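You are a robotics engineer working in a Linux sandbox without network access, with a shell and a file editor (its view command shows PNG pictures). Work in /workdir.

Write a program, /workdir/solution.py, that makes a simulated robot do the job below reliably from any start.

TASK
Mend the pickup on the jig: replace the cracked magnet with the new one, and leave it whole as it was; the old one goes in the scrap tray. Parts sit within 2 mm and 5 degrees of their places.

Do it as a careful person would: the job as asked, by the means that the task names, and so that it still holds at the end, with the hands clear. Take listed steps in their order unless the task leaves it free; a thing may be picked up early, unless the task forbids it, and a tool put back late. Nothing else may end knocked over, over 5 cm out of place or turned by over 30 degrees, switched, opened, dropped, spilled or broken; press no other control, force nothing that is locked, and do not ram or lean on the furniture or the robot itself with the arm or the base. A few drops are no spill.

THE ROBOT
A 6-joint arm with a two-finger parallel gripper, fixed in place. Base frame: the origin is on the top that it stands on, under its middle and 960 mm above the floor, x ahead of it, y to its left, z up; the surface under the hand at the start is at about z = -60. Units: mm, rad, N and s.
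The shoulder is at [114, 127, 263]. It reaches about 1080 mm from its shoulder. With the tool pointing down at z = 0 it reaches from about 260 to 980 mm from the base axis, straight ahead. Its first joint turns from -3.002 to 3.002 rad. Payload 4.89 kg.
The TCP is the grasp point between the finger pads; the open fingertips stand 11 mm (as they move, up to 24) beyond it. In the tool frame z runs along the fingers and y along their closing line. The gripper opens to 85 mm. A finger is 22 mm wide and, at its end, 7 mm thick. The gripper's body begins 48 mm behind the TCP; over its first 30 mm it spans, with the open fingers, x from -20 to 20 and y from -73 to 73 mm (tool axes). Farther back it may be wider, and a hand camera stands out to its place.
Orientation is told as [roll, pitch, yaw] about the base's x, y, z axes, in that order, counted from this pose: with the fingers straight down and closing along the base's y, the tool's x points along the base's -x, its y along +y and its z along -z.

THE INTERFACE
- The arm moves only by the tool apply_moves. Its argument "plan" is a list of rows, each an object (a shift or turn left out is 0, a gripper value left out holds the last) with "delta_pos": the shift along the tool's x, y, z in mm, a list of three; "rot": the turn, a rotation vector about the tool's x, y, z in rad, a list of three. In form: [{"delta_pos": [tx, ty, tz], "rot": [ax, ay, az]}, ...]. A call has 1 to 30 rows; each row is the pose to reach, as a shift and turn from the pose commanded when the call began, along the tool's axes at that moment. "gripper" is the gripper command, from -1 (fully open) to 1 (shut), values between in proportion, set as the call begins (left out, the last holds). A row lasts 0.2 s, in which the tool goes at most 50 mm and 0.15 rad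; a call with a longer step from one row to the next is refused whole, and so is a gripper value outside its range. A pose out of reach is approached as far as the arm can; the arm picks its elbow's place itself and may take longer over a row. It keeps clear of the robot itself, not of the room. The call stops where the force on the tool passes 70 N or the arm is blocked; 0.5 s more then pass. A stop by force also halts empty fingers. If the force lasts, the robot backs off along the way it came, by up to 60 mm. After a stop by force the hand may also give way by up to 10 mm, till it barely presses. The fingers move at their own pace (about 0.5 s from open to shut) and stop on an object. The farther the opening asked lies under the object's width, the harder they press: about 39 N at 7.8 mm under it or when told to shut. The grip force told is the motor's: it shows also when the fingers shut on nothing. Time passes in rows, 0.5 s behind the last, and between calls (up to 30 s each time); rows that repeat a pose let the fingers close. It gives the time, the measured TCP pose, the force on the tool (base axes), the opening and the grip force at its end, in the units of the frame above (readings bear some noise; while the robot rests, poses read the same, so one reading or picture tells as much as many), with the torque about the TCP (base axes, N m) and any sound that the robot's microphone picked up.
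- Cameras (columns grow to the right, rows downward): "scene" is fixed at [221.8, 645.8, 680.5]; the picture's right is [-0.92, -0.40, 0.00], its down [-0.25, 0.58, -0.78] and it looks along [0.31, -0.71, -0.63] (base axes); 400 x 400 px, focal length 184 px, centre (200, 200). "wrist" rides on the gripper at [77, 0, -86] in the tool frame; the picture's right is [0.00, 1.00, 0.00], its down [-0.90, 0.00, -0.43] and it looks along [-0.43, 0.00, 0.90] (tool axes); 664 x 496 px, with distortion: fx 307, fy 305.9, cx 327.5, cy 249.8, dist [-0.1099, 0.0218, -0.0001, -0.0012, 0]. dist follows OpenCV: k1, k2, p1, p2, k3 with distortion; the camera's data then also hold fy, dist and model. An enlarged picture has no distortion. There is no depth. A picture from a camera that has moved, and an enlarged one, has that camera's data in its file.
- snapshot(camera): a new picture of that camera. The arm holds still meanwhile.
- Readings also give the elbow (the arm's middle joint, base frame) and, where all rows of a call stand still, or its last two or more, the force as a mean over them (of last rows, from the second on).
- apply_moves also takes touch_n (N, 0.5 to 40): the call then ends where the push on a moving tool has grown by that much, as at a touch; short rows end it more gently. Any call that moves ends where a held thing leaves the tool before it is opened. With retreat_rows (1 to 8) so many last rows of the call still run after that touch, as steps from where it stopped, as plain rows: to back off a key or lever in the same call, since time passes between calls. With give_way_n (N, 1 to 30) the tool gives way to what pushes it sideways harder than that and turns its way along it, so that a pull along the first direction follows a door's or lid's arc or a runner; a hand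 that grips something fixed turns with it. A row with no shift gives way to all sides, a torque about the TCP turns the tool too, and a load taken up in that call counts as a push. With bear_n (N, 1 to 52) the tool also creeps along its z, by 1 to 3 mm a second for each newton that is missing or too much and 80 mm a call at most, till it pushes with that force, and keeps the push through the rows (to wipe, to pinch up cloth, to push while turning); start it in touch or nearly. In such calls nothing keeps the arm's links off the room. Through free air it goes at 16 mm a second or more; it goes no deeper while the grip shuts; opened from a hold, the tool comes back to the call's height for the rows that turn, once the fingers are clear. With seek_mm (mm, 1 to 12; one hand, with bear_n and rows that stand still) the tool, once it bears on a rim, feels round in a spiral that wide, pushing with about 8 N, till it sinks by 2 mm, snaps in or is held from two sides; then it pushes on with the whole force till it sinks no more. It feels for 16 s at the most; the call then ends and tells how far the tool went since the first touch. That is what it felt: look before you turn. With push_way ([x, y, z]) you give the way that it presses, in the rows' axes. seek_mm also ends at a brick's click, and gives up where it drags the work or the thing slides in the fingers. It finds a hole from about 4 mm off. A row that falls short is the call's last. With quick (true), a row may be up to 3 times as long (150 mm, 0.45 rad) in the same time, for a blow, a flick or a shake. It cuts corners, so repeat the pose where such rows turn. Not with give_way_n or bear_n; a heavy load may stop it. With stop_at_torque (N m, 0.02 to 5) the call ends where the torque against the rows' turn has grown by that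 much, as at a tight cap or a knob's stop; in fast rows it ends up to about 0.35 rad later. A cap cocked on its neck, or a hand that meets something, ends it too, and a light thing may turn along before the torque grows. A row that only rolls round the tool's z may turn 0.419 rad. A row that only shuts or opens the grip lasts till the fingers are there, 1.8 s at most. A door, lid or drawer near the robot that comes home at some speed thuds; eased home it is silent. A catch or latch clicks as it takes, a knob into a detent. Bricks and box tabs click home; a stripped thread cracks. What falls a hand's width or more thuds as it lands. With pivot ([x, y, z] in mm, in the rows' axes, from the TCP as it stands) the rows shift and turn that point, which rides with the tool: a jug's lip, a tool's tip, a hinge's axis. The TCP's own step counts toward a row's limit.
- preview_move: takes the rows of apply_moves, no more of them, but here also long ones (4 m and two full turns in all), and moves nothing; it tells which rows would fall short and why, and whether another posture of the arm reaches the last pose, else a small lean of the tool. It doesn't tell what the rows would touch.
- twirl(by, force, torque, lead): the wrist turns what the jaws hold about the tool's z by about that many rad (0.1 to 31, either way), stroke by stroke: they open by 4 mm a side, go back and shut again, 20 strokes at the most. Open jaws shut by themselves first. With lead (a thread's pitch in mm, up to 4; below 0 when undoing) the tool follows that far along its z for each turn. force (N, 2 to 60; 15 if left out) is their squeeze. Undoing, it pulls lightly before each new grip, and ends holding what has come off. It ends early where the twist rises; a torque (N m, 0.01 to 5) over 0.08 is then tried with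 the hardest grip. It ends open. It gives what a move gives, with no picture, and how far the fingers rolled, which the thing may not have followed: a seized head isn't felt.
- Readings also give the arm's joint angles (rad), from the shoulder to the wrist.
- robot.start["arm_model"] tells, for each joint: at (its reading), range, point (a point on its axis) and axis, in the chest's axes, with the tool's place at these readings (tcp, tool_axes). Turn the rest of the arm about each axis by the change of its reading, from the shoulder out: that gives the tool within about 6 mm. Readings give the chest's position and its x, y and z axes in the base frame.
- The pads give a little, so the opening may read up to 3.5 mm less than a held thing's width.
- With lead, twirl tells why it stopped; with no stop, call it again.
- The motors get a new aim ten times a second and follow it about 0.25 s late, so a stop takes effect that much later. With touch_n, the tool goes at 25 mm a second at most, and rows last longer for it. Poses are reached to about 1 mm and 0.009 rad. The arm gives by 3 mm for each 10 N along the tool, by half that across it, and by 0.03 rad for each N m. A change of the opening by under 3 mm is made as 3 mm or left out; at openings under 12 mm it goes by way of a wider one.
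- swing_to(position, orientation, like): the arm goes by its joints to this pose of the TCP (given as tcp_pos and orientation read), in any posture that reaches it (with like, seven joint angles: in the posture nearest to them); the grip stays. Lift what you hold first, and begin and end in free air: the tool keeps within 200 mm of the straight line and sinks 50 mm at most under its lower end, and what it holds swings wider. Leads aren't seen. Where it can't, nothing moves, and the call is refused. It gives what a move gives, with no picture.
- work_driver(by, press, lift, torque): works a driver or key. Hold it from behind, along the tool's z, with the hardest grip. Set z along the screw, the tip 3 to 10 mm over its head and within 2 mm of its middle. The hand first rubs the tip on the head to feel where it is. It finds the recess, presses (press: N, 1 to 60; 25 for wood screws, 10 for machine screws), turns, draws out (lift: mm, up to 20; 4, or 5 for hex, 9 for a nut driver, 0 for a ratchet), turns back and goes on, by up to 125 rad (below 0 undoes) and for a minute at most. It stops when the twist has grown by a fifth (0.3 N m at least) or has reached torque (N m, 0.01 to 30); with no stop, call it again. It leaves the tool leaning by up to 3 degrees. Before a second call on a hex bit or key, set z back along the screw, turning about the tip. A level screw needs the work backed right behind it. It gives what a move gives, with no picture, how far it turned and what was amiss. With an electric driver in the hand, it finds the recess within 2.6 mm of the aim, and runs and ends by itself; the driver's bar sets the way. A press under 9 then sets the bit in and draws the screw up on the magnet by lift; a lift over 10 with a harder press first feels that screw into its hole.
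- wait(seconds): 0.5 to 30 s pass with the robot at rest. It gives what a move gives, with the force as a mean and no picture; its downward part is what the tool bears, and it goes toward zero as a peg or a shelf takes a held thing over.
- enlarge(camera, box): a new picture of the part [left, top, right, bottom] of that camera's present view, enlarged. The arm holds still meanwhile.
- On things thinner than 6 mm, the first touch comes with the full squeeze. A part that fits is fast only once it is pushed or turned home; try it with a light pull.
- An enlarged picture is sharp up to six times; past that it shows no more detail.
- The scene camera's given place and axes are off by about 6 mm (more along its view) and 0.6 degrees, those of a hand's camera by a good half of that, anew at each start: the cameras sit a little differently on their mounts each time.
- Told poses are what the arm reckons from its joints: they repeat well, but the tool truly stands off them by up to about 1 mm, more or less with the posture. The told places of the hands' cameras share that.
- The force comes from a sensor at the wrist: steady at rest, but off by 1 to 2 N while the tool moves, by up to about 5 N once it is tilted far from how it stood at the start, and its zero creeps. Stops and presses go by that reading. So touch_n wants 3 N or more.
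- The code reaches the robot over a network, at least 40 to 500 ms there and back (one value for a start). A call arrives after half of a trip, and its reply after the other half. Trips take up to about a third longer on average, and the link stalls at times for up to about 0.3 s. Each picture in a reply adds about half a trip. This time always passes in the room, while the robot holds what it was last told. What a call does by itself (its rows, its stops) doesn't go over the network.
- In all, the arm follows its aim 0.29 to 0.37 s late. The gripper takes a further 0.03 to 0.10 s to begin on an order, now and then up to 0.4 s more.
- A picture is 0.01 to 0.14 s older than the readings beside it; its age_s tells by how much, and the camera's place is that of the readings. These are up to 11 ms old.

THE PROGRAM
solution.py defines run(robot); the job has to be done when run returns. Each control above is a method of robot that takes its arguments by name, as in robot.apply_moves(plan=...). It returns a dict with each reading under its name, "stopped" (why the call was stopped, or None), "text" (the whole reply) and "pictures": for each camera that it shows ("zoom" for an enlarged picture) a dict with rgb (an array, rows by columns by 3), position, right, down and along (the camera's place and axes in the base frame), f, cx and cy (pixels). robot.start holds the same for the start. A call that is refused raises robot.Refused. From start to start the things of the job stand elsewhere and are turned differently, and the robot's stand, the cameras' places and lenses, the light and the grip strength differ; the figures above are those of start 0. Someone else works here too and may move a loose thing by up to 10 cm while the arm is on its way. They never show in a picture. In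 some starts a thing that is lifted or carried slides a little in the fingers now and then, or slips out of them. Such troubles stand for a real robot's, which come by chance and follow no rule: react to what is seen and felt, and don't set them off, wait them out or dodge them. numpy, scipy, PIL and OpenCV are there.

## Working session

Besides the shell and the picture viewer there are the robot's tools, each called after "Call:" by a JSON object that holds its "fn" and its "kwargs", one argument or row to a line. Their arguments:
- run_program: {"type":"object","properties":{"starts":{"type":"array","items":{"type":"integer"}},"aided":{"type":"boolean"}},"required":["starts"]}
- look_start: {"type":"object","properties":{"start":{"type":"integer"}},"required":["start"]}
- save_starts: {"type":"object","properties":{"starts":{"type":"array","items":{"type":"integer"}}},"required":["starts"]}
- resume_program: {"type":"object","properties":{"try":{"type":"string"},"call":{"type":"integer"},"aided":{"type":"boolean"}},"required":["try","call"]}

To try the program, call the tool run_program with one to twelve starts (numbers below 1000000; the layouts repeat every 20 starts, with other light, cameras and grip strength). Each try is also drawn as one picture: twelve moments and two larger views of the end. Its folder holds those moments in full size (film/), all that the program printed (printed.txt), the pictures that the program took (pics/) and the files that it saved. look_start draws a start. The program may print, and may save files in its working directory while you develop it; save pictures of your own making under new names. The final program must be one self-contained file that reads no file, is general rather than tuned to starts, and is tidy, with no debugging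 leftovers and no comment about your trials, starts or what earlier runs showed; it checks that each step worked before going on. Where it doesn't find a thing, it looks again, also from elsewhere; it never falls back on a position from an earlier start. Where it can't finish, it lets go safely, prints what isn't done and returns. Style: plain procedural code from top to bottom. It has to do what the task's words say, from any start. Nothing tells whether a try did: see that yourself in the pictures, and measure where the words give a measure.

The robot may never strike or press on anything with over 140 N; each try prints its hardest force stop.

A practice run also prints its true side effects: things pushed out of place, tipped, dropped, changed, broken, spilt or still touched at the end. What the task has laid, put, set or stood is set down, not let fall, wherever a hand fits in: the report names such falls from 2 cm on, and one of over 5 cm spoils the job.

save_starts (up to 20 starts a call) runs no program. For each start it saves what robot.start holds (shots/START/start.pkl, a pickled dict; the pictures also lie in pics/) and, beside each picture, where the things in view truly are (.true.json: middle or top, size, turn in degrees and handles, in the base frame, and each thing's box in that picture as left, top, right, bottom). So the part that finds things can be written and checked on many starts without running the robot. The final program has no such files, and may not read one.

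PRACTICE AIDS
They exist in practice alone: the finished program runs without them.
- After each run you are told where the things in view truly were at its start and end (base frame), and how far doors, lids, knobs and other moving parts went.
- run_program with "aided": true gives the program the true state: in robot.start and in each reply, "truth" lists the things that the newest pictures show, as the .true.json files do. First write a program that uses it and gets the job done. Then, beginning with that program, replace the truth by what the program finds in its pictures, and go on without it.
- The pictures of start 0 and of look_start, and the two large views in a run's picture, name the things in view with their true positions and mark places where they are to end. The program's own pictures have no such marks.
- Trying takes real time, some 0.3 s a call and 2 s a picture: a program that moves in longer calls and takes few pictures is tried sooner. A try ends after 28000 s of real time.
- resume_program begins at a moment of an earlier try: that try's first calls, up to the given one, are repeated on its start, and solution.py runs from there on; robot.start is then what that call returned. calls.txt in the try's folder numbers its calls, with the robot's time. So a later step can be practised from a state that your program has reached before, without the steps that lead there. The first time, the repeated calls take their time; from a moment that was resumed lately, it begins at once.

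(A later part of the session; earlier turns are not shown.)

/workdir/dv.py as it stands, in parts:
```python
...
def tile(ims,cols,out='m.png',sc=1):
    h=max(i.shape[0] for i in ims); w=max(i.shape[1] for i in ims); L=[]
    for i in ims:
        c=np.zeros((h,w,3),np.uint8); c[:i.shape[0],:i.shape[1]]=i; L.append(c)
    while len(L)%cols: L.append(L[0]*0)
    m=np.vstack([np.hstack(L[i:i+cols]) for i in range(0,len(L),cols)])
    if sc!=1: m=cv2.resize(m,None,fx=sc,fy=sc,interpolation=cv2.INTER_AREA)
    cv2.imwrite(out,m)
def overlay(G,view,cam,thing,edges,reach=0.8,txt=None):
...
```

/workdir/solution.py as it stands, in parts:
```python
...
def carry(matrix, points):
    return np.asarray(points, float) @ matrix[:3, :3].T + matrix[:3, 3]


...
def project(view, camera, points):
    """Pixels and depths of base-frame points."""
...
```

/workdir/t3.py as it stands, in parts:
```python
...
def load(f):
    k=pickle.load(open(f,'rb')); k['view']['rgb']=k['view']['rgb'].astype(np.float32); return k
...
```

Call:
{"fn": "run_program", "kwargs": {
  "starts": [3,13,14,18,0,2],
  "aided": true
}}

```text
start 3: the program ran to its end; ended at 1871 s after 840 calls; force stops 1, the hardest at 70 N; side effects: none; picture: runs/022_start3/film.png
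truly, at the start (base frame, mm): new magnet middle [619.0, 92.0, -50.0], turned 32.0 degrees; pickup cover middle [555.0, 110.0, -30.0], turned 180.0 degrees; hum scrap top [390.0, 99.0, -56.0], turned -166.0 degrees; scrap tray middle [390.0, 99.0, -46.0], turned -166.0 degrees; magnet rest middle [705.0, 150.0, -53.0], turned 180.0 degrees; pickup chart middle [655.0, -18.0, -32.0], turned 180.0 degrees
truly, at the end (base frame, mm): pickup cover middle [555.0, 110.0, -30.0], turned -180.0 degrees; cracked magnet middle [389.0, 100.0, -53.0], turned -166.0 degrees; hum scrap top [390.0, 99.0, -56.0], turned -166.0 degrees; pickup chart middle [655.0, -18.0, -32.0], turned 180.0 degrees; magnet rest middle [705.0, 150.0, -53.0], turned 180.0 degrees; scrap tray middle [390.0, 99.0, -46.0], turned -166.0 degrees; sponge middle [540.0, -150.0, -44.0]; rewound cream pickup middle [701.0, -163.0, -51.0], turned 174.0 degrees; maple offcut middle [360.0, -170.0, -50.0], turned 180.0 degrees
truly, parts that move: tone knob turns from 0 (shut) to 280 (open) degrees: 140 at the start, 140 to 140 on the way, 140 at the end; volume knob turns from 0 (shut) to 280 (open) degrees: 140 at the start, 140 to 140 on the way, 140 at the end; pickup switch turns from -24 (shut) to 24 (open) degrees: 0 at the start, 0 to 0 on the way, 0 at the end
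Trying to take the black coil off: the black coil was let fall for the test.
Trying to take the black coil off: the black coil is not in sight.
Trying to take the black coil off: the fingers did not get hold of the black coil.
Trying to put the new magnet in: the new magnet was let fall for the test.
Trying to put the black coil back: the black coil was let fall for the test.
Trying to put the black coil back: the black coil left the fingers.
Trying to put the cream coil back: the cream coil was let fall for the test.
Trying to click the cover on: the cover was let fall for the test.
Done: the new magnet is in the closed pickup and the cracked one is in the scrap tray.

start 13: the program ran to its end; ended at 1769 s after 797 calls; force stops 0; side effects: none; picture: runs/022_start13/film.png
truly, at the start (base frame, mm): pickup cover middle [655.0, 110.0, -30.0], turned 180.0 degrees; hum scrap top [498.0, 158.0, -56.0], turned 166.0 degrees; maple offcut middle [460.0, -170.0, -50.0], turned 180.0 degrees; sponge middle [640.0, -150.0, -44.0]; open tin of wax middle [580.0, -290.0, -52.0], turned 180.0 degrees; masking tape middle [460.0, -390.0, -47.0], turned 180.0 degrees; pickup chart middle [755.0, -18.0, -32.0], turned 180.0 degrees; scrap tray middle [498.0, 158.0, -46.0], turned 166.0 degrees; rewound cream pickup middle [801.0, -163.0, -51.0], turned 174.0 degrees
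truly, at the end (base frame, mm): pickup cover middle [655.0, 110.0, -30.0], turned 180.0 degrees; cracked magnet middle [497.0, 158.0, -53.0], turned 166.0 degrees; hum scrap top [498.0, 158.0, -56.0], turned 166.0 degrees; pickup chart middle [755.0, -18.0, -32.0], turned 180.0 degrees; magnet rest middle [805.0, 150.0, -53.0], turned 180.0 degrees; scrap tray middle [498.0, 158.0, -46.0], turned 166.0 degrees; sponge middle [640.0, -150.0, -44.0]; rewound cream pickup middle [801.0, -163.0, -51.0], turned 174.0 degrees; maple offcut middle [460.0, -170.0, -50.0], turned 180.0 degrees
truly, parts that move: tone knob turns from 0 (shut) to 280 (open) degrees: 140 at the start, 140 to 140 on the way, 140 at the end; volume knob turns from 0 (shut) to 280 (open) degrees: 140 at the start, 140 to 140 on the way, 140 at the end; pickup switch turns from -24 (shut) to 24 (open) degrees: 0 at the start, 0 to 0 on the way, 0 at the end
Trying to take the cover off: the cover was let fall for the test.
Trying to take the cream coil off: the cream coil was let fall for the test.
Trying to take the black coil off: the black coil was let fall for the test.
Trying to put the cracked magnet in the scrap tray: the cracked magnet was let fall for the test.
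Trying to put the new magnet in: the new magnet was let fall for the test.
Trying to put the cream coil back: the cream coil was let fall for the test.
Trying to click the cover on: the cover was let fall for the test.
Done: the new magnet is in the closed pickup and the cracked one is in the scrap tray.

start 14: the program ran to its end; ended at 826 s after 375 calls; force stops 0; side effects: none; picture: runs/022_start14/film.png
truly, at the start (base frame, mm): new magnet middle [869.0, 153.0, -57.0], turned 101.0 degrees; pickup cover middle [655.0, 60.0, -30.0], turned 180.0 degrees; hum scrap top [492.0, 53.0, -56.0], turned 178.0 degrees; scrap tray middle [492.0, 53.0, -46.0], turned 178.0 degrees; magnet rest middle [805.0, 100.0, -53.0], turned 180.0 degrees; pickup chart middle [755.0, -69.0, -32.0], turned 180.0 degrees; sponge middle [640.0, -200.0, -44.0]
truly, at the end (base frame, mm): new magnet middle [716.0, 103.0, -57.0], turned 137.0 degrees; black coil middle [549.0, 140.0, -54.0], turned 180.0 degrees; cream coil middle [655.0, 116.0, -54.0], turned 180.0 degrees; pickup cover middle [608.0, -15.0, -51.0], turned -180.0 degrees; cracked magnet middle [493.0, 53.0, -53.0], turned 180.0 degrees; hum scrap top [492.0, 53.0, -56.0], turned 178.0 degrees; magnet rest middle [805.0, 100.0, -53.0], turned 180.0 degrees; pickup chart middle [755.0, -69.0, -32.0], turned -180.0 degrees; scrap tray middle [492.0, 53.0, -46.0], turned 178.0 degrees; sponge middle [640.0, -200.0, -44.0]; rewound cream pickup middle [801.0, -213.0, -51.0], turned 174.0 degrees; maple offcut middle [460.0, -220.0, -50.0], turned 180.0 degrees; guitar body middle [1175.0, 89.0, -31.0], turned -168.0 degrees
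truly, parts that move: tone knob turns from 0 (shut) to 280 (open) degrees: 140 at the start, 140 to 140 on the way, 140 at the end; volume knob turns from 0 (shut) to 280 (open) degrees: 140 at the start, 140 to 140 on the way, 140 at the end
Trying to take the cover off: the cover was let fall for the test.
Trying to take the cream coil off: the cream coil was let fall for the test.
Trying to take the black coil off: the black coil was let fall for the test.
Trying to put the cracked magnet in the scrap tray: the cracked magnet was let fall for the test.
Trying to put the cracked magnet in the scrap tray: the cracked magnet left the fingers.
Trying to put the new magnet in: the new magnet was let fall for the test.
Trying to put the new magnet in: the fingers do not get down beside the new magnet.
Trying to put the new magnet in: the fingers do not get down beside the new magnet.
Trying to put the new magnet in: the fingers do not get down beside the new magnet.
Trying to put the new magnet in: the fingers do not get down beside the new magnet.
Trying to put the new magnet in: the fingers do not get down beside the new magnet.
Not done: put the new magnet in; put the black coil back; put the cream coil back; click the cover on; see that the cracked magnet is still in the tray.

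start 18: the program ran to its end; ended at 7092 s after 3256 calls; force stops 0; side effects: none; picture: runs/022_start18/film.png
truly, at the start (base frame, mm): new magnet middle [784.0, 188.0, -57.0], turned 141.0 degrees; pickup cover middle [655.0, 210.0, -30.0], turned 180.0 degrees; hum scrap top [518.0, 112.0, -56.0], turned 159.0 degrees; scrap tray middle [518.0, 112.0, -46.0], turned 159.0 degrees
truly, at the end (base frame, mm): 
truly, parts that move: tone knob turns from 0 (shut) to 280 (open) degrees: 140 at the start, 140 to 140 on the way, 140 at the end; volume knob turns from 0 (shut) to 280 (open) degrees: 140 at the start, 140 to 140 on the way, 140 at the end; pickup switch turns from -24 (shut) to 24 (open) degrees: 0 at the start, 0 to 0 on the way, 0 at the end
Trying to take the cover off: the cover was let fall for the test.
Trying to take the cream coil off: the cream coil was let fall for the test.
Trying to put the cracked magnet in the scrap tray: the cracked magnet was let fall for the test.
Trying to put the new magnet in: the new magnet was let fall for the test.
Trying to put the cream coil back: the cream coil was let fall for the test.
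Trying to click the cover on: the cover was let fall for the test.
Trying to click the cover on: the cover does not lie upright.
Trying to click the cover on: the cover does not go into its seat.
Trying to click the cover on: the cover does not go into its seat.
Trying to click the cover on: the cover does not lie upright.
Trying to click the cover on: the cover does not go into its seat.
Not done: click the cover on; see that the cracked magnet is still in the tray.

start 0: the program ran to its end; ended at 1335 s after 646 calls; force stops 1, the hardest at 70 N; side effects: none; picture: runs/022_start0/film.png
truly, at the start (base frame, mm): new magnet middle [453.0, 242.0, -57.0], turned -118.0 degrees; pickup cover middle [555.0, 160.0, -30.0], turned 180.0 degrees; hum scrap top [334.0, 122.0, -56.0], turned -158.0 degrees; sponge middle [540.0, -100.0, -44.0]; maple offcut middle [360.0, -120.0, -50.0], turned 180.0 degrees; scrap tray middle [334.0, 122.0, -46.0], turned -158.0 degrees; pickup chart middle [655.0, 32.0, -32.0], turned 180.0 degrees; open tin of wax middle [480.0, -240.0, -52.0], turned 180.0 degrees; rewound cream pickup middle [701.0, -113.0, -51.0], turned 174.0 degrees; masking tape middle [360.0, -340.0, -47.0], turned 180.0 degrees; magnet rest middle [705.0, 200.0, -53.0], turned 180.0 degrees
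truly, at the end (base frame, mm): pickup cover middle [555.0, 160.0, -30.0], turned -180.0 degrees; cracked magnet middle [333.0, 121.0, -53.0], turned -158.0 degrees; hum scrap top [334.0, 122.0, -56.0], turned -158.0 degrees; pickup chart middle [655.0, 32.0, -32.0], turned 180.0 degrees; magnet rest middle [705.0, 200.0, -53.0], turned 180.0 degrees; scrap tray middle [334.0, 122.0, -46.0], turned -158.0 degrees; sponge middle [540.0, -100.0, -44.0]; rewound cream pickup middle [701.0, -113.0, -51.0], turned 174.0 degrees; maple offcut middle [360.0, -120.0, -50.0], turned 180.0 degrees
truly, parts that move: tone knob turns from 0 (shut) to 280 (open) degrees: 140 at the start, 140 to 140 on the way, 140 at the end; volume knob turns from 0 (shut) to 280 (open) degrees: 140 at the start, 140 to 140 on the way, 140 at the end
Trying to take the black coil off: the black coil was let fall for the test.
Trying to put the cracked magnet in the scrap tray: the cracked magnet was let fall for the test.
Trying to put the cracked magnet in the scrap tray: the fingers did not get hold of the cracked magnet.
Trying to put the new magnet in: the new magnet was let fall for the test.
Trying to put the black coil back: the black coil was let fall for the test.
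Trying to put the cream coil back: the cream coil was let fall for the test.
Trying to put the cream coil back: the fingers did not get hold of the cream coil.
Trying to click the cover on: the cover was let fall for the test.
Done: the new magnet is in the closed pickup and the cracked one is in the scrap tray.

start 2: the program ran to its end; ended at 2463 s after 1122 calls; force stops 0; side effects: none; picture: runs/022_start2/film.png
truly, at the start (base frame, mm): new magnet middle [887.0, 175.0, -55.0], turned -61.0 degrees; pickup cover middle [755.0, 160.0, -30.0], turned -180.0 degrees; hum scrap top [575.0, 56.0, -56.0], turned -142.0 degrees; maple offcut middle [560.0, -120.0, -50.0], turned -180.0 degrees; scrap tray middle [575.0, 56.0, -46.0], turned -142.0 degrees; open tin of wax middle [680.0, -240.0, -52.0], turned -180.0 degrees; sponge middle [740.0, -100.0, -44.0]; masking tape middle [560.0, -340.0, -47.0], turned -180.0 degrees
truly, at the end (base frame, mm): pickup cover middle [755.0, 160.0, -30.0], turned 180.0 degrees; cracked magnet middle [575.0, 54.0, -53.0], turned -142.0 degrees; hum scrap top [575.0, 56.0, -56.0], turned -142.0 degrees; magnet rest middle [887.0, 137.0, -53.0], turned 178.0 degrees; pickup chart middle [855.0, 32.0, -32.0], turned -180.0 degrees; scrap tray middle [575.0, 56.0, -46.0], turned -142.0 degrees; sponge middle [740.0, -100.0, -44.0]; rewound cream pickup middle [901.0, -113.0, -51.0], turned 174.0 degrees; maple offcut middle [560.0, -120.0, -50.0], turned -180.0 degrees
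truly, parts that move: tone knob turns from 0 (shut) to 280 (open) degrees: 140 at the start, 140 to 140 on the way, 140 at the end; volume knob turns from 0 (shut) to 280 (open) degrees: 140 at the start, 140 to 140 on the way, 140 at the end
Trying to take the black coil off: the black coil was let fall for the test.
Trying to put the cracked magnet in the scrap tray: the cracked magnet was let fall for the test.
Trying to put the cracked magnet in the scrap tray: the fingers find no room beside the cracked magnet.
Trying to put the new magnet in: the new magnet was let fall for the test.
Trying to put the new magnet in: the fingers find no room beside the new magnet.
Trying to put the new magnet in: the new magnet left the fingers.
Trying to put the black coil back: the black coil was let fall for the test.
Trying to put the cream coil back: the cream coil was let fall for the test.
Trying to put the cream coil back: the fingers did not get hold of the cream coil.
Trying to put the cream coil back: the cream coil does not come to rest where it should.
Trying to click the cover on: the black coil was not seen in its seat.
Done: the new magnet is in the closed pickup and the cracked one is in the scrap tray.
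```

```bash
cd /workdir; lg(){ grep -v '^  move' runs/$1/log.txt | sed -e 's/array//g; s/  */ /g' | cut -c1-190; }; echo == 14; lg 022_start14 | awk '/DROP new magnet/{f=1} f' | head -24; echo == stops; for d in 022_start3 022_start0; do grep -n -B7 -A3 'passes\|passed\|70 N' runs/$d/log.txt | sed -e 's/array//g; s/  */ /g' | cut -c1-230 | head -24; done
```

```text
== 14
DROP new magnet [36.06 15.05 42.88 -0. -0. -0.23]
!!!!! the new magnet was let fall for the test
===== put the new magnet in
seated new magnet [-1.62 0.28 0. 0. -0. -0.03] 0.4
loose new magnet (57.0, 12.0, 5.0) 1.0 [715.8 103.9 -60.69 0.07 -0.07 -0.75]
 True 0.78 (([715.439, 103.39 , -59.925, -0.026, 0.005, -0.741]), ([ 0.1, -0.2, 0.4, 0.1]))
ways [(0.04, False, -12.0), (0.06, False, -6.0), (0.06, False, 0.0), (0.07, True, -7.0)]
floor 10.174999999999997
!!!!! the fingers do not get down beside the new magnet
===== put the new magnet in
seated new magnet [-1.79 0.093 0. -0. -0. -0.024] 0.41
loose new magnet (57.0, 12.0, 5.0) 1.0 [715.47 103.38 -59.64 -0.05 -0.12 -0.74]
 True 0.92 (([715.518, 103.226, -59.703, -0.023, 0.005, -0.741]), ([0.3, 0. , 0.5, 0.3]))
ways [(0.04, False, -12.0), (0.05, False, 0.0), (0.05, False, -6.0), (0.07, False, 6.0)]
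floor 9.974999999999998
!!!!! the fingers do not get down beside the new magnet
===== put the new magnet in
seated new magnet [-1.429 0.135 0. -0. -0. -0.024] 0.45
loose new magnet (57.0, 12.0, 5.0) 1.0 [715.62 103.28 -59.88 -0.05 -0.12 -0.74]
 True 0.86 (([715.334, 103.467, -59.852, -0.021, 0.007, -0.741]), ([ 0.3, -0. , 0.3, 0. ]))
ways [(0.04, False, -12.0), (0.04, False, -6.0), (0.05, False, 0.0), (0.07, False, 6.0)]
floor 10.174999999999997
!!!!! the fingers do not get down beside the new magnet
===== put the new magnet in
== stops
```

```bash
cd /workdir && lg(){ grep -v '^  move' runs/$1/log.txt | sed -e 's/array//g; s/  */ /g' | cut -c1-170; }; lg 022_start18 | awk '/DROP cover/{n++} n>=2' | grep -v ' 0.0 False' | head -40; grep -c . runs/022_start3/log.txt; grep 'stopped' runs/022_start3/log.txt | sed 's/.*stopped/stopped/' | cut -c18-60 | sort | uniq -c
```

```text
DROP cover [-55.36 57.01 42.99 0.02 -0. -0. ]
!!!!! the cover was let fall for the test
===== click the cover on
seated cover [-1.302 -0.747 -0. 0. -0. -0. ] 0.33
loose cover (70.0, 40.0, 18.0) 0.86 [600.48 267.93 -55.69 -0. -0.08 -0. ]
 True 0.68 (([599.206, 268.619, -58.555, 0.024, 0.001, -0.006]), ([1.2, 2.2, 1.1, 2.1]))
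seek cover [(1.0, ([598., 267., 0.])), (0.81, ([699.2, 128.2, 0. ])), (0.79, ([655.5, 205.7, -0. ]))]
loose cover (70.0, 40.0, 18.0) 0.83 [600.47 267.95 -55.66 0. -0.09 -0. ]
 True 0.65 (([599.552, 268.965, -58.107, 0.031, 0.001, -0.006]), ([1.5, 2.8, 1.4, 2.7]))
loose cover (70.0, 40.0, 18.0) 0.51 [655.07 210.08 -49.24 -0. -0.03 0. ]
 True 0.38 (([656.229, 209.892, -39.91 , -0.345, 0.003, 0.004]), ([27.2, 13.6, 26.9, 13.4]))
loose cover (70.0, 40.0, 18.0) 0.63 [601.77 267.61 -53.43 -0.01 0.01 -0. ]
 True 0.51 (([599.898, 267.486, -59.2 , -0.063, 0.001, -0.007]), ([ 2.3, -0.2, 2.2, -0.3]))
loose cover (70.0, 40.0, 18.0) 0.63 [597.37 268.03 -53.82 0. -0. -0.01]
 True 0.6 (([599.054, 267.525, -59.207, -0.063, -0.008, -0.003]), ([ 2. , -0.6, 2.5, 0. ]))
loose cover (70.0, 40.0, 18.0) 0.73 [599.43 266.7 -56.94 0. -0.01 -0.01]
 True 0.7 (([599.104, 267.696, -59.563, 0.024, -0.022, -0.004]), ([-0.6, 0.3, 0.9, 1.9]))
loose cover (70.0, 40.0, 18.0) 0.52 [699.52 125.9 -54.44 -0.1 0.02 0. ]
 True 0.21 (([702.536, 124.544, -53.499, -0.052, -0.237, -0.026]), ([-0.6, -2.5, 15.9, 14. ]))
seek cover [(1.0, ([598., 267., -0.])), (0.85, ([694.2, 127. , 0. ])), (0.79, ([655.5, 208.2, -0. ]))]
loose cover (70.0, 40.0, 18.0) 0.51 [701.03 121.84 -55.46 -0.26 -0.06 -0.01]
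 True 0.34 (([702.456, 126.008, -43.545, 0.108, 0.012, 0. ]), ([14.9, 19.2, 14.1, 18.4]))
seek cover [(1.0, ([599.2, 267. , -0. ])), (0.61, ([600.5, 279.5, -0.1])), (0.6, ([586.7, 269.5, 0.1]))]
seek cover [(1.0, ([598., 267., -0.])), (0.82, ([666.7, 205.7, 0. ])), (0.79, ([699.2, 128.2, 0. ]))]
seek cover [(1.0, ([599.2, 267. , 0. ])), (0.9, ([650.5, 208.2, 0. ])), (0.85, ([701.7, 127. , -0. ]))]
ways [(0.06, False, -12.0), (0.07, False, -6.0), (0.1, False, -18.0), (0.11, False, 0.0)]
awkward False -12.0 10.280384267476009
set down cover [672.04 282.6 -60.2 0. 0. 0. ] 0.09999999999999432
loose cover (70.0, 40.0, 18.0) 0.8 [674.6 282.75 -55.45 -0.01 -0.08 0.01]
 True 0.6 (([673.083, 282.893, -59.365, -0.062, -0.004, 0.006]), ([ 1.9, -0.6, 2.2, -0.3]))
seek cover [(1.0, ([672.7, 283.4, 0. ])), (0.81, ([652.7, 205.9, -0. ])), (0.7, ([638.9, 208.4, 0. ]))]
loose cover (70.0, 40.0, 18.0) 0.81 [674.48 283.59 -55.68 0. -0.09 -0.01]
 True 0.57 (([673.496, 282.893, -59.18 , -0.058, -0.011, 0.009]), ([ 1.8, -0.5, 2.6, 0.3]))
loose cover (70.0, 40.0, 18.0) 0.5 [654.98 209.89 -49.49 0. -0.03 0. ]
loose cover (70.0, 40.0, 18.0) 0.63 [675.92 283.13 -53.15 -0.01 0.01 0. ]
 True 0.56 (([673.266, 283.301, -58.026, -0.02 , 0.062, 0.009]), ([ 4.7, 4. , 0.4, -0.4]))
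loose cover (70.0, 40.0, 18.0) 0.62 [671.32 283.21 -54.21 -0. 0.01 0. ]
 True 0.6 (([673.449, 282.957, -58.997, -0.055, -0. , 0.003]), ([2.3, 0.1, 2.3, 0.1]))
loose cover (70.0, 40.0, 18.0) 0.75 [673.63 282.01 -57.02 0. 0. 0. ]
 True 0.73 (([673.487, 282.71 , -59.701, 0.006, -0.031, 0.006]), ([-0.7, -0.5, 1.5, 1.7]))
828
     28  the force on the tool changed by as much a
     10 : the force on the tool changed by as much 
      1 : the held thing left the tool; the command
```

```bash
cd /workdir && lg(){ grep -v '^  move' runs/$1/log.txt | sed -e 's/array//g; s/  */ /g' | cut -c1-170; }; head -5 runs/022_start3/calls.txt | cut -c1-200; for d in 022_start3 022_start0; do echo == $d; grep -B9 -A2 'did not get hold' runs/$d/log.txt | sed -e 's/array//g; s/  */ /g' | cut -c1-200; done; echo; lg 022_start3 | awk '/DROP black/{n++} n==1' | grep -v ' 0.0 False\| 0\.[0-4][0-9]* ' | head -30
```

```text
1 2.2 s apply_moves
2 6.6 s apply_moves
3 6.7 s snapshot
4 10.6 s apply_moves
5 10.7 s enlarge
== 022_start3
 move [556.028 188.542 17.993 0. 0. -1.58 ] -> [555.9, 188.6, 17.8] [0.0, -0.002, -1.58] [0.2, -0.2, 0.1] 85.3 None 518.0 []
 False 0.79 (([555.654, 192.253, -61.232, 0.203, -0.001, -0.01 ]), ([-2.5, -0.3, -2.5, -0.3]))
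ways [(0.0, True, 0.0), (0.02, True, -7.0), (0.02, True, 7.0), (0.29, False, 0.0)]
 move [555.541 190.339 17.693 0. 0. -1.581] -> [555.3, 190.2, 18.2] [0.0, -0.002, -1.58] [-0.2, -0.5, 0.1] 74.2 None 522.2 []
 move [555.541 190.339 -7.307 0. 0. -1.581] -> [555.3, 190.1, -7.4] [0.0, -0.002, -1.58] [0.0, -0.3, 0.6] 74.2 None 524.2 []
 move [555.541 190.339 -40.607 0. 0. -1.581] -> [555.4, 190.1, -28.9] [0.0, -0.002, -1.58] [-0.2, -0.4, 0.2] 74.2 None 529.4 []
 move [555.541 190.339 -40.607 0. 0. -1.581] -> [555.8, 190.2, -41.2] [0.0, -0.002, -1.58] [0.3, 0.1, -0.4] 74.2 None 532.6 []
 move [555.541 190.339 -37.707 0. 0. -1.581] -> [555.7, 190.1, -38.0] [0.0, -0.002, -1.58] [-0.6, -0.2, 0.1] 74.2 None 534.4 []
awkward True 0.0 13.383631700678322
!!!!! the fingers did not get hold of the black coil
 move [555.589 190.267 25.2 0. -0.001 -1.581] -> [556.1, 190.4, 27.3] [-0.001, 0.0, -1.579] [-0.2, -0.3, -0.4] 74.5 None 540.0 []
===== take the black coil off
== 022_start0
 move [555.275 159.913 40.288 0. 0. -1.565] -> [555.8, 159.8, 40.7] [0.003, 0.007, -1.571] [0.3, -0.7, -0.3] 85.2 None 259.5 []
 move [555.275 159.913 45.281 0. 0. 0.006] -> [555.5, 159.8, 45.5] [0.002, 0.002, 0.002] [0.1, -0.3, -1.1] 85.2 None 264.1 []
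 True 0.8 (([554.996, 159.533, -38.597, -0.106, -0.067, 0.005]), ([20.2, 19. , 24. , 22.8]))
ways [(0.2, False, 0.0), (0.22, False, -6.0), (0.22, False, 6.0), (0.24, False, -12.0)]
 move [554.934 164.002 28.363 -0.106 0. 0.002] -> [555.5, 164.1, 28.6] [-0.108, -0.002, 0.002] [0.2, -0.4, 0.0] 20.8 None 268.6 []
 move [554.934 164.002 3.363 -0.106 0. 0.002] -> [555.1, 163.9, 3.5] [-0.108, -0.002, 0.002] [0.3, -0.5, 0.1] 20.8 None 270.5 []
 move [554.937 162.051 -14.958 -0.106 0. 0.002] -> [554.7, 161.5, -13.5] [-0.108, -0.002, 0.002] [0.6, -0.2, 0.5] 20.8 stopped in row 19: the force on the tool changed by as much 275.1 []
 move [554.937 162.275 -12.853 -0.106 0. 0.002] -> [554.7, 161.5, -12.3] [-0.108, -0.002, 0.002] [0.2, -0.4, 0.0] 20.8 None 276.9 []
awkward False 0.0 3.01878505019318
!!!!! the fingers did not get hold of the cracked magnet
 move [554.866 162.042 24.9 -0.107 -0.001 0.002] -> [554.4, 161.8, 24.5] [-0.108, 0.0, 0.002] [0.4, -0.6, -0.6] 20.8 None 281.9 []
===== put the cracked magnet in the scrap tray
--
 move [555.954 156.352 43.374 0. 0.325 -1.571] -> [555.8, 156.2, 43.4] [-0.002, 0.326, -1.571] [0.3, 0.0, -0.2] 85.2 None 1036.2 []
loose cream coil (64.8, 17.7, 11.0) 1.0 [556.28 202.91 -60.38 0.11 -0.01 0. ]
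 move [556.284 202.908 21.11 0. 0. 0.001] -> [555.9, 202.5, 21.0] [0.007, 0.0, 0.002] [0.3, -0.6, -0.3] 85.2 None 1042.7 []
 move [556.284 202.908 24.9 0. 0. -1.57 ] -> [556.6, 203.1, 25.4] [0.0, 0.003, -1.567] [0.4, -0.3, -0.4] 85.2 None 1047.2 []
 move [556.284 202.908 14.383 0. 0. -1.57 ] -> [556.3, 202.8, 14.7] [0.0, 0.003, -1.567] [0.6, 0.1, -0.1] 85.2 None 1049.0 []
 True 1.0 (([556.135, 201.869, -59.781, 0.025, -0.004, 0.002]), ([-0. , 0.4, 0.2, 0.7]))
ways [(0.0, True, 0.0), (0.02, True, -7.0), (0.26, True, 7.0), (0.45, False, 0.0)]
 move [556.125 201.545 -25.617 0. 0. -1.571] -> [556.0, 201.8, -25.8] [0.0, 0.003, -1.576] [0.5, 0.1, 0.3] 76.0 None 1052.5 []
 move [556.125 201.545 -40.617 0. 0. -1.571] -> [556.2, 201.7, -40.6] [0.0, 0.003, -1.576] [0.5, 0.2, 0.0] 76.0 None 1054.9 []
!!!!! the fingers did not get hold of the cream coil
 move [556.125 201.545 24.9 0. 0. -1.571] -> [556.3, 202.0, 29.7] [0.002, 0.0, -1.574] [0.4, 0.2, -0.8] 76.3 None 1060.4 []
===== put the cream coil back

DROP black coil [-0.29 33.05 42.9 -0. 0. 0. ]
!!!!! the black coil was let fall for the test
===== take the black coil off
loose black coil (64.8, 11.0, 17.7) 0.82 [557. 149.73 -62.04 -0.01 -0. 0.06]
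 False 0.71 (([556.282, 151.158, -57.061, 0.081, -0.054, 0.062]), ([0.5, 1.3, 4.1, 5. ]))
seek black coil [(0.59, ([712.6, 2.2, 0. ])), (0.55, ([673.9, 2.2, -0. ])), (0.55, ([743.9, 2.2, 0. ]))]
loose black coil (64.8, 11.0, 17.7) 0.79 [556.68 148.94 -59.55 -0.04 -0.02 0.06]
 False 0.63 (([556.246, 151.708, -58.935, 0.115, 0.052, 0.058]), ([ 1.8, 3.1, -1.4, -0.1]))
seek black coil [(0.56, ([488.9, -7.8, -1.6])), (0.55, ([705.1, 4.7, 0. ])), (0.53, ([600.1, 70.9, -1.2]))]
seek black coil [(0.49, ([615.1, 119.7, 0.4])), (0.49, ([638.9, 108.4, -0.7])), (0.48, ([626.4, 108.4, -0. ]))]
seek black coil [(0.55, ([606.4, 70.9, -1.1])), (0.55, ([482.6, 0.9, -1.4])), (0.54, ([568.9, 48.4, 0. ]))]
seek black coil [(0.61, ([712.6, -11.6, 1.2])), (0.6, ([691.4, -11.6, -1.6])), (0.59, ([708.9, 2.2, 0. ]))]
ways [(0.02, True, -7.0), (0.06, True, 0.0), (0.33, True, 7.0), (0.87, False, 0.0)]
awkward True -7.0 12.62208161091151
set down black coil [555.22 197.9 -59.8 0. 0. 0. ] 6.025221520031639
loose black coil (64.8, 11.0, 17.7) 0.74 [556.11 196.87 -61.94 -0.01 -0.02 -0.02]
 False 0.82 (([556.025, 197.76 , -60.258, 0.039, -0.019, -0.014]), ([-1.3, -0.9, -0.1, 0.4]))
ways [(0.0, True, 0.0), (0.02, True, 7.0), (0.03, True, -7.0), (0.55, False, 0.0)]
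rolled black coil 3.4894362113385
loose black coil (64.8, 11.0, 17.7) 0.81 [556.16 188.37 -63.54 -0.01 -0.03 -0.01]
seek black coil [(0.56, ([604.3, 69.4, -1. ])), (0.52, ([529.3, 75.6, 1.2])), (0.51, ([564.3, 50.6, -0. ]))]
seek black coil [(0.57, ([704.3, 3.1, 0. ])), (0.55, ([601.8, 70.6, -1.2])), (0.54, ([716.8, 3.1, 0.5]))]
seek black coil [(0.47, ([526.8, 225.6, -0.1])), (0.44, ([544.3, 224.4, -0. ])), (0.44, ([588.1, 221.9, -0.1]))]
seek black coil [(0.56, ([606.8, 70.6, -1.1])), (0.52, ([569.3, 49.4, -0. ])), (0.51, ([594.3, 64.4, 0.7]))]
seek black coil [(0.55, ([600.6, 69.4, -1. ])), (0.52, ([564.3, 49.4, 0. ])), (0.51, ([700.6, 1.9, -0. ]))]
!!!!! the black coil is not in sight
===== take the black coil off
seated black coil [ 0.827 1.475 0. 0. -0. 0.002] 0.27
loose black coil (64.8, 11.0, 17.7) 0.78 [556.03 188.54 -63.47 -0.01 -0.01 -0.01]
 False 0.79 (([555.654, 192.253, -61.232, 0.203, -0.001, -0.01 ]), ([-2.5, -0.3, -2.5, -0.3]))
```

```bash
cd /workdir && lg(){ grep -v '^  move' runs/$1/log.txt | sed -e 's/array//g; s/  */ /g' | cut -c1-170; }; lg 022_start0 | awk '/DROP cream/{n++} n>=1' | head -24; echo; lg 022_start3 | awk '/did not get hold/{n++} n>=1' | head -22; cat > idx.py <<'P'
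import sys,glob,pickle,numpy as np
for f in sorted(glob.glob(f'runs/{sys.argv[1]}/k*.pkl'))[int(sys.argv[2]):int(sys.argv[3])]:
    k=pickle.load(open(f,'rb'))
    if k['kind'] in sys.argv[4].split(','): print(f[-14:-4].split('/')[-1],k['name'],np.round(k['guess'][:3,3]).astype(int),end='; ')
print()
P
python3 idx.py 022_start3 10 100 loose; python3 idx.py 022_start0 50 100 loose,above
```

```text
DROP cream coil [ 0.67 41.56 42.5 0. -0. 0. ]
!!!!! the cream coil was let fall for the test
===== put the cream coil back
seated cream coil [ 0.233 1.104 0. -0. -0. 0.014] 0.27
loose cream coil (64.8, 17.7, 11.0) 1.0 [556.28 202.91 -60.38 0.11 -0.01 0. ]
 True 1.0 (([556.135, 201.869, -59.781, 0.025, -0.004, 0.002]), ([-0. , 0.4, 0.2, 0.7]))
ways [(0.0, True, 0.0), (0.02, True, -7.0), (0.26, True, 7.0), (0.45, False, 0.0)]
!!!!! the fingers did not get hold of the cream coil
===== put the cream coil back
seated cream coil [ 0.021 1.036 -0. -0. -0. 0.004] 0.3
loose cream coil (64.8, 17.7, 11.0) 0.21 [514.45 165.39 -47.45 -0.06 -0.01 0.04]
loose cream coil (64.8, 17.7, 11.0) 0.21 [525.94 168.29 -22.34 -0.08 -0.06 0.02]
loose cream coil (64.8, 11.0, 17.7) 0.56 [555.41 178.27 -25.7 0. 0.02 0. ]
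 False 0.41 (([554.713, 180.623, -24.762, 0.346, 0.018, -0.009]), ([34.1, 37.8, 32.9, 36.6]))
seek cream coil [(1.0, ([461.1, 220.3, -0. ])), (0.86, ([558.6, 146.5, 0. ])), (0.85, ([594.9, 90.3, -0.1]))]
loose cream coil (64.8, 17.7, 11.0) 0.77 [460.93 220.82 -59.88 0.01 -0. -0.02]
 True 0.84 (([460.95 , 220.865, -59.573, 0.016, -0.006, -0.015]), ([0.2, 0.5, 0.6, 0.9]))
ways [(0.0, True, 0.0), (0.02, True, -7.0), (0.02, True, 7.0), (0.05, False, 0.0)]
held cream coil [ 0.636 -0.427 -0. 0. -0. -0.003] 0.97
over seat [ 0.001 -0.011 -0.044 0. -0. -0. ] 0.95 [-0.027 0.633 17.867 -0.006 -0.003 0.003]
lower 0.16 [0.254 0.471 0.161 0.001 0.003 0.003]
pushed 0.16
seated cream coil [ 0.401 0.724 -0. 0. 0. -0. ] 0.94
top cream coil [0.3]

!!!!! the fingers did not get hold of the black coil
===== take the black coil off
seated black coil [ 0.013 1.733 -0. -0. -0. 0.009] 0.25
loose black coil (64.8, 17.7, 11.0) 0.0 False
loose black coil (64.8, 17.7, 11.0) 0.26 [600.87 155.03 -61.52 0.07 0.02 0.06]
loose black coil (64.8, 11.0, 17.7) 0.77 [605.17 151.71 -60.09 0.04 0.03 0.06]
 False 0.8 (([605.825, 150.108, -60.451, -0.037, -0.01 , 0.068]), ([-0.7, -1.1, -0.2, -0.6]))
ways [(0.02, True, -7.0), (0.04, True, 0.0), (0.11, True, 7.0), (0.14, False, 0.0)]
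awkward True -7.0 12.882666666666667
set down black coil [660.24 193.24 -59.8 0. 0. 0. ] 0.09999999999999432
loose black coil (64.8, 17.7, 11.0) 0.0 False
loose black coil (64.8, 17.7, 11.0) 0.22 [656.33 197.49 -36.63 0.01 0.01 0.01]
loose black coil (64.8, 11.0, 17.7) 0.82 [661.54 193.34 -64.52 0.01 -0.01 0.01]
 False 0.84 (([660.732, 192.417, -60.402, -0.041, 0.001, 0.006]), ([-0.3, -0.8, -0.4, -0.9]))
ways [(0.0, True, 0.0), (0.02, True, -7.0), (0.02, True, 7.0), (0.05, False, 0.0)]
rolled black coil 0.24659733000465422
loose black coil (64.8, 17.7, 11.0) 0.0 False
loose black coil (64.8, 17.7, 11.0) 0.99 [660.15 194.81 -59.29 -0.06 -0. -0.02]
 False 0.98 (([660.174, 195.567, -59.557, 0.013, -0.001, -0.017]), ([0.1, 0.3, 0.2, 0.4]))
ways [(0.0, True, 0.0), (0.02, True, -7.0), (0.02, True, 7.0), (0.05, False, 0.0)]
rolled black coil -0.15760605566583052
loose black coil (64.8, 17.7, 11.0) 0.0 False
k016_loose black coil|2 [556 151 -57]; k017_loose black coil|2 [556 151 -57]; k018_loose black coil|2 [556 151 -57]; k021_loose black coil|2 [556 152 -59]; k022_loose black coil|2 [556 152 -59]; k023_loose black coil|2 [556 152 -59]; k039_loose black coil|2 [556 198 -60]; k040_loose black coil|2 [556 198 -60]; k041_loose black coil|2 [556 198 -60]; k043_loose black coil|2 [554 190 -47]; k044_loose black coil|2 [554 190 -47]; k045_loose black coil|2 [554 190 -47]; k062_loose black coil|2 [556 192 -61]; k063_loose black coil|2 [556 192 -61]; k064_loose black coil|2 [556 192 -61]; k068_loose black coil|2 [606 150 -60]; k069_loose black coil|2 [606 150 -60]; k070_loose black coil|2 [606 150 -60]; k072_loose black coil|2 [661 192 -60]; k073_loose black coil|2 [661 192 -60]; k074_loose black coil|2 [661 192 -60]; k076_loose black coil|1 [660 196 -60]; k077_loose black coil|1 [660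 196 -60]; k078_loose black coil|1 [660 196 -60]; k080_loose black coil|2 [660 200 -60]; k081_loose black coil|2 [660 200 -60]; k082_loose black coil|2 [660 200 -60]; k084_loose black coil|0 [660 202 -60]; k085_loose black coil|0 [660 202 -60]; k086_loose black coil|0 [660 202 -60]; k089_loose cracked magnet|0 [390 100 -56]; k090_loose cracked magnet|0 [390 100 -56]; k091_loose cracked magnet|0 [390 100 -56]; k094_loose new magnet|0 [619  93 -53]; k095_loose new magnet|0 [619  93 -53]; k096_loose new magnet|0 [619  93 -53]; k100_loose new magnet|0 [629  88 -59]; 
k052_above black coil [693 158 -60]; k053_loose black coil|0 [693 158 -60]; k054_loose black coil|0 [693 158 -60]; k055_loose black coil|0 [693 158 -60]; k059_above black coil [591 166 -60]; k060_loose black coil|1 [643 149 -60]; k061_loose black coil|1 [643 149 -60]; k062_loose black coil|1 [643 149 -60]; k064_above black coil [555 160 -60]; k065_above black coil [671 166 -60]; k066_loose black coil|1 [644 149 -60]; k067_loose black coil|1 [644 149 -60]; k068_loose black coil|1 [644 149 -60]; k069_above black coil [447 215 -60]; k070_loose black coil|1 [448 215 -60]; k071_loose black coil|1 [448 215 -60]; k072_loose black coil|1 [448 215 -60]; k073_above black coil [448 210 -51]; k074_loose black coil|2 [449 223 -61]; k075_loose black coil|2 [449 223 -61]; k076_loose black coil|2 [449 223 -61]; k078_above black coil [555 160 -60]; k079_above black coil [528 210 -51]; k080_above black coil [368 210 -51]; k081_above black coil [448 265 -51]; k082_loose black coil|2 [448 220 -59]; k083_loose black coil|2 [448 220 -59]; k084_loose black coil|2 [448 220 -59]; k085_above black coil [528 265 -51]; k086_above black coil [368 265 -51]; k087_above black coil [448 155 -51]; k088_loose black coil|2 [454 220 -60]; k089_loose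 black coil|2 [454 220 -60]; k090_loose black coil|2 [454 220 -60]; k091_above black coil [528 155 -51]; k092_above black coil [368 155 -51]; k093_above black coil [448 100 -51]; k094_above black coil [528 100 -51]; k095_above black coil [368 100 -51]; k100_above black coil [449 213 -52]; 
```

```bash
cd /workdir && cat > show_t.py <<'P'
import sys,pickle,re,glob,numpy as np,cv2,dv
import solution as S
P={p['name']+'|'+str(i):f for p in S.PARTS for i,f in enumerate((p,)+p['toppled'])}
def load(f):
    k=pickle.load(open(f,'rb')); k['view']['rgb']=k['view']['rgb'].astype(np.float32); return k
ims=[]
for a in sys.argv[1:]:
    d,n=a.split(':')
    for j in range(3):
        k=load(glob.glob(f'runs/{d}/k{int(n)+j:03d}_*.pkl')[0]); v=k['view']; cam=v['told']@k['mount']; at=k['guess']
        if 'black' in k['name']: v=dict(v,rgb=v['rgb']*1.8)
        im=dv.overlay(vars(S),v,cam,at,P[k['name']]['edges'])
        p=S.project(v,cam,S.carry(at,[0,0,10.]))[0]
        im=cv2.getRectSubPix(im,(420,420),(float(p[0]),float(p[1]))); cv2.putText(im,a,(3,18),0,0.6,(0,255,255),2); ims.append(im)
dv.tile(ims,6,sc=0.76)
P
python3 idx.py 022_start18 60 110 loose | cut -c1-900; python3 show_t.py 022_start3:16 022_start3:39 022_start3:43 022_start3:62 022_start0:74 022_start0:88
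```

```text
k062_loose cover|0 [514 242 -59]; k063_loose cover|0 [514 242 -59]; k064_loose cover|0 [514 242 -59]; k069_loose cover|0 [514 242 -60]; k070_loose cover|0 [514 242 -60]; k071_loose cover|0 [514 242 -60]; k082_loose cover|0 [514 243 -59]; k083_loose cover|0 [514 243 -59]; k084_loose cover|0 [514 243 -59]; k087_loose cover|0 [515 244 -58]; k088_loose cover|0 [515 244 -58]; k089_loose cover|0 [515 244 -58]; k091_loose cover|0 [654 211 -43]; k092_loose cover|0 [654 211 -43]; k093_loose cover|0 [654 211 -43]; k095_loose cover|0 [514 243 -58]; k096_loose cover|0 [514 243 -58]; k097_loose cover|0 [514 243 -58]; k099_loose cover|0 [514 242 -60]; 1007_loose cover|0 [528 244 -58]; 1008_loose cover|0 [528 244 -58]; 1009_loose cover|0 [528 244 -58]; k100_loose cover|0 [514 242 -60]; 
```

View /workdir/m.png

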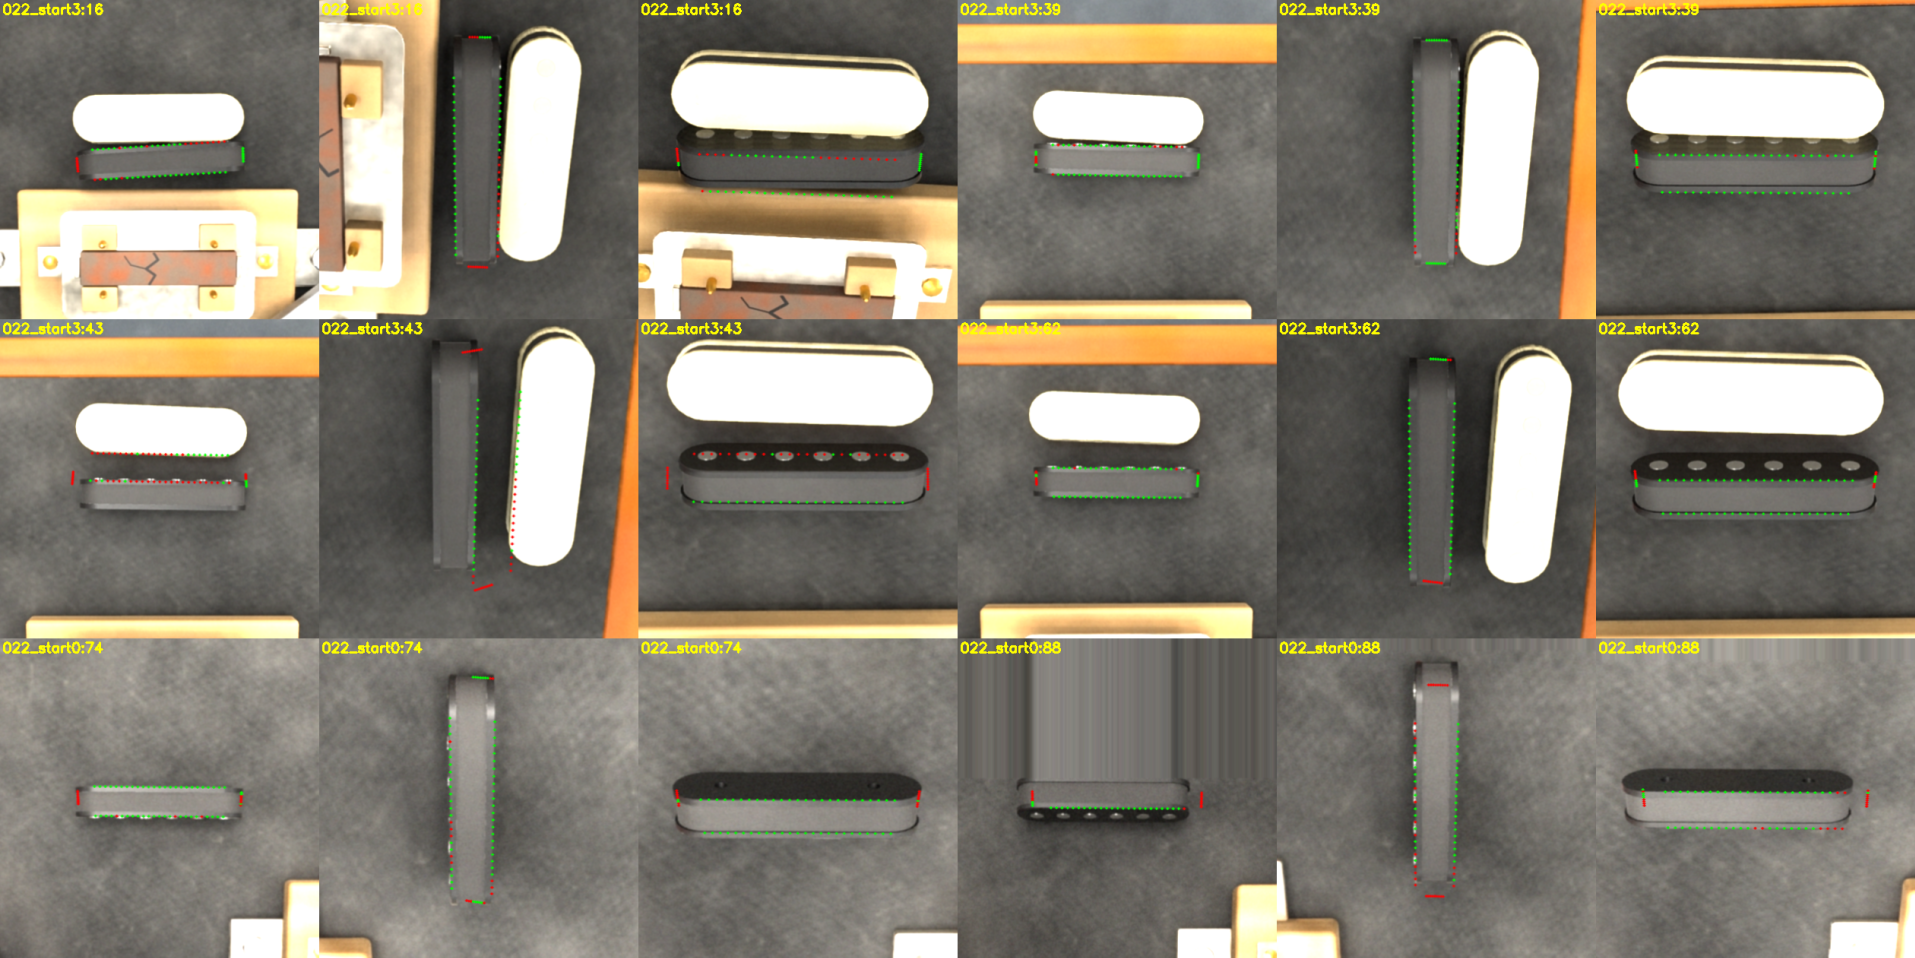

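```bash
cd /workdir && python3 show_t.py 022_start18:62 022_start18:87; ls runs/022_start18 | wc -l; du -sh runs; df -h /workdir | tail -1
```

```text
1375
6.2G	runs
/dev/vda        252G  7.6G   74G  10% /
```

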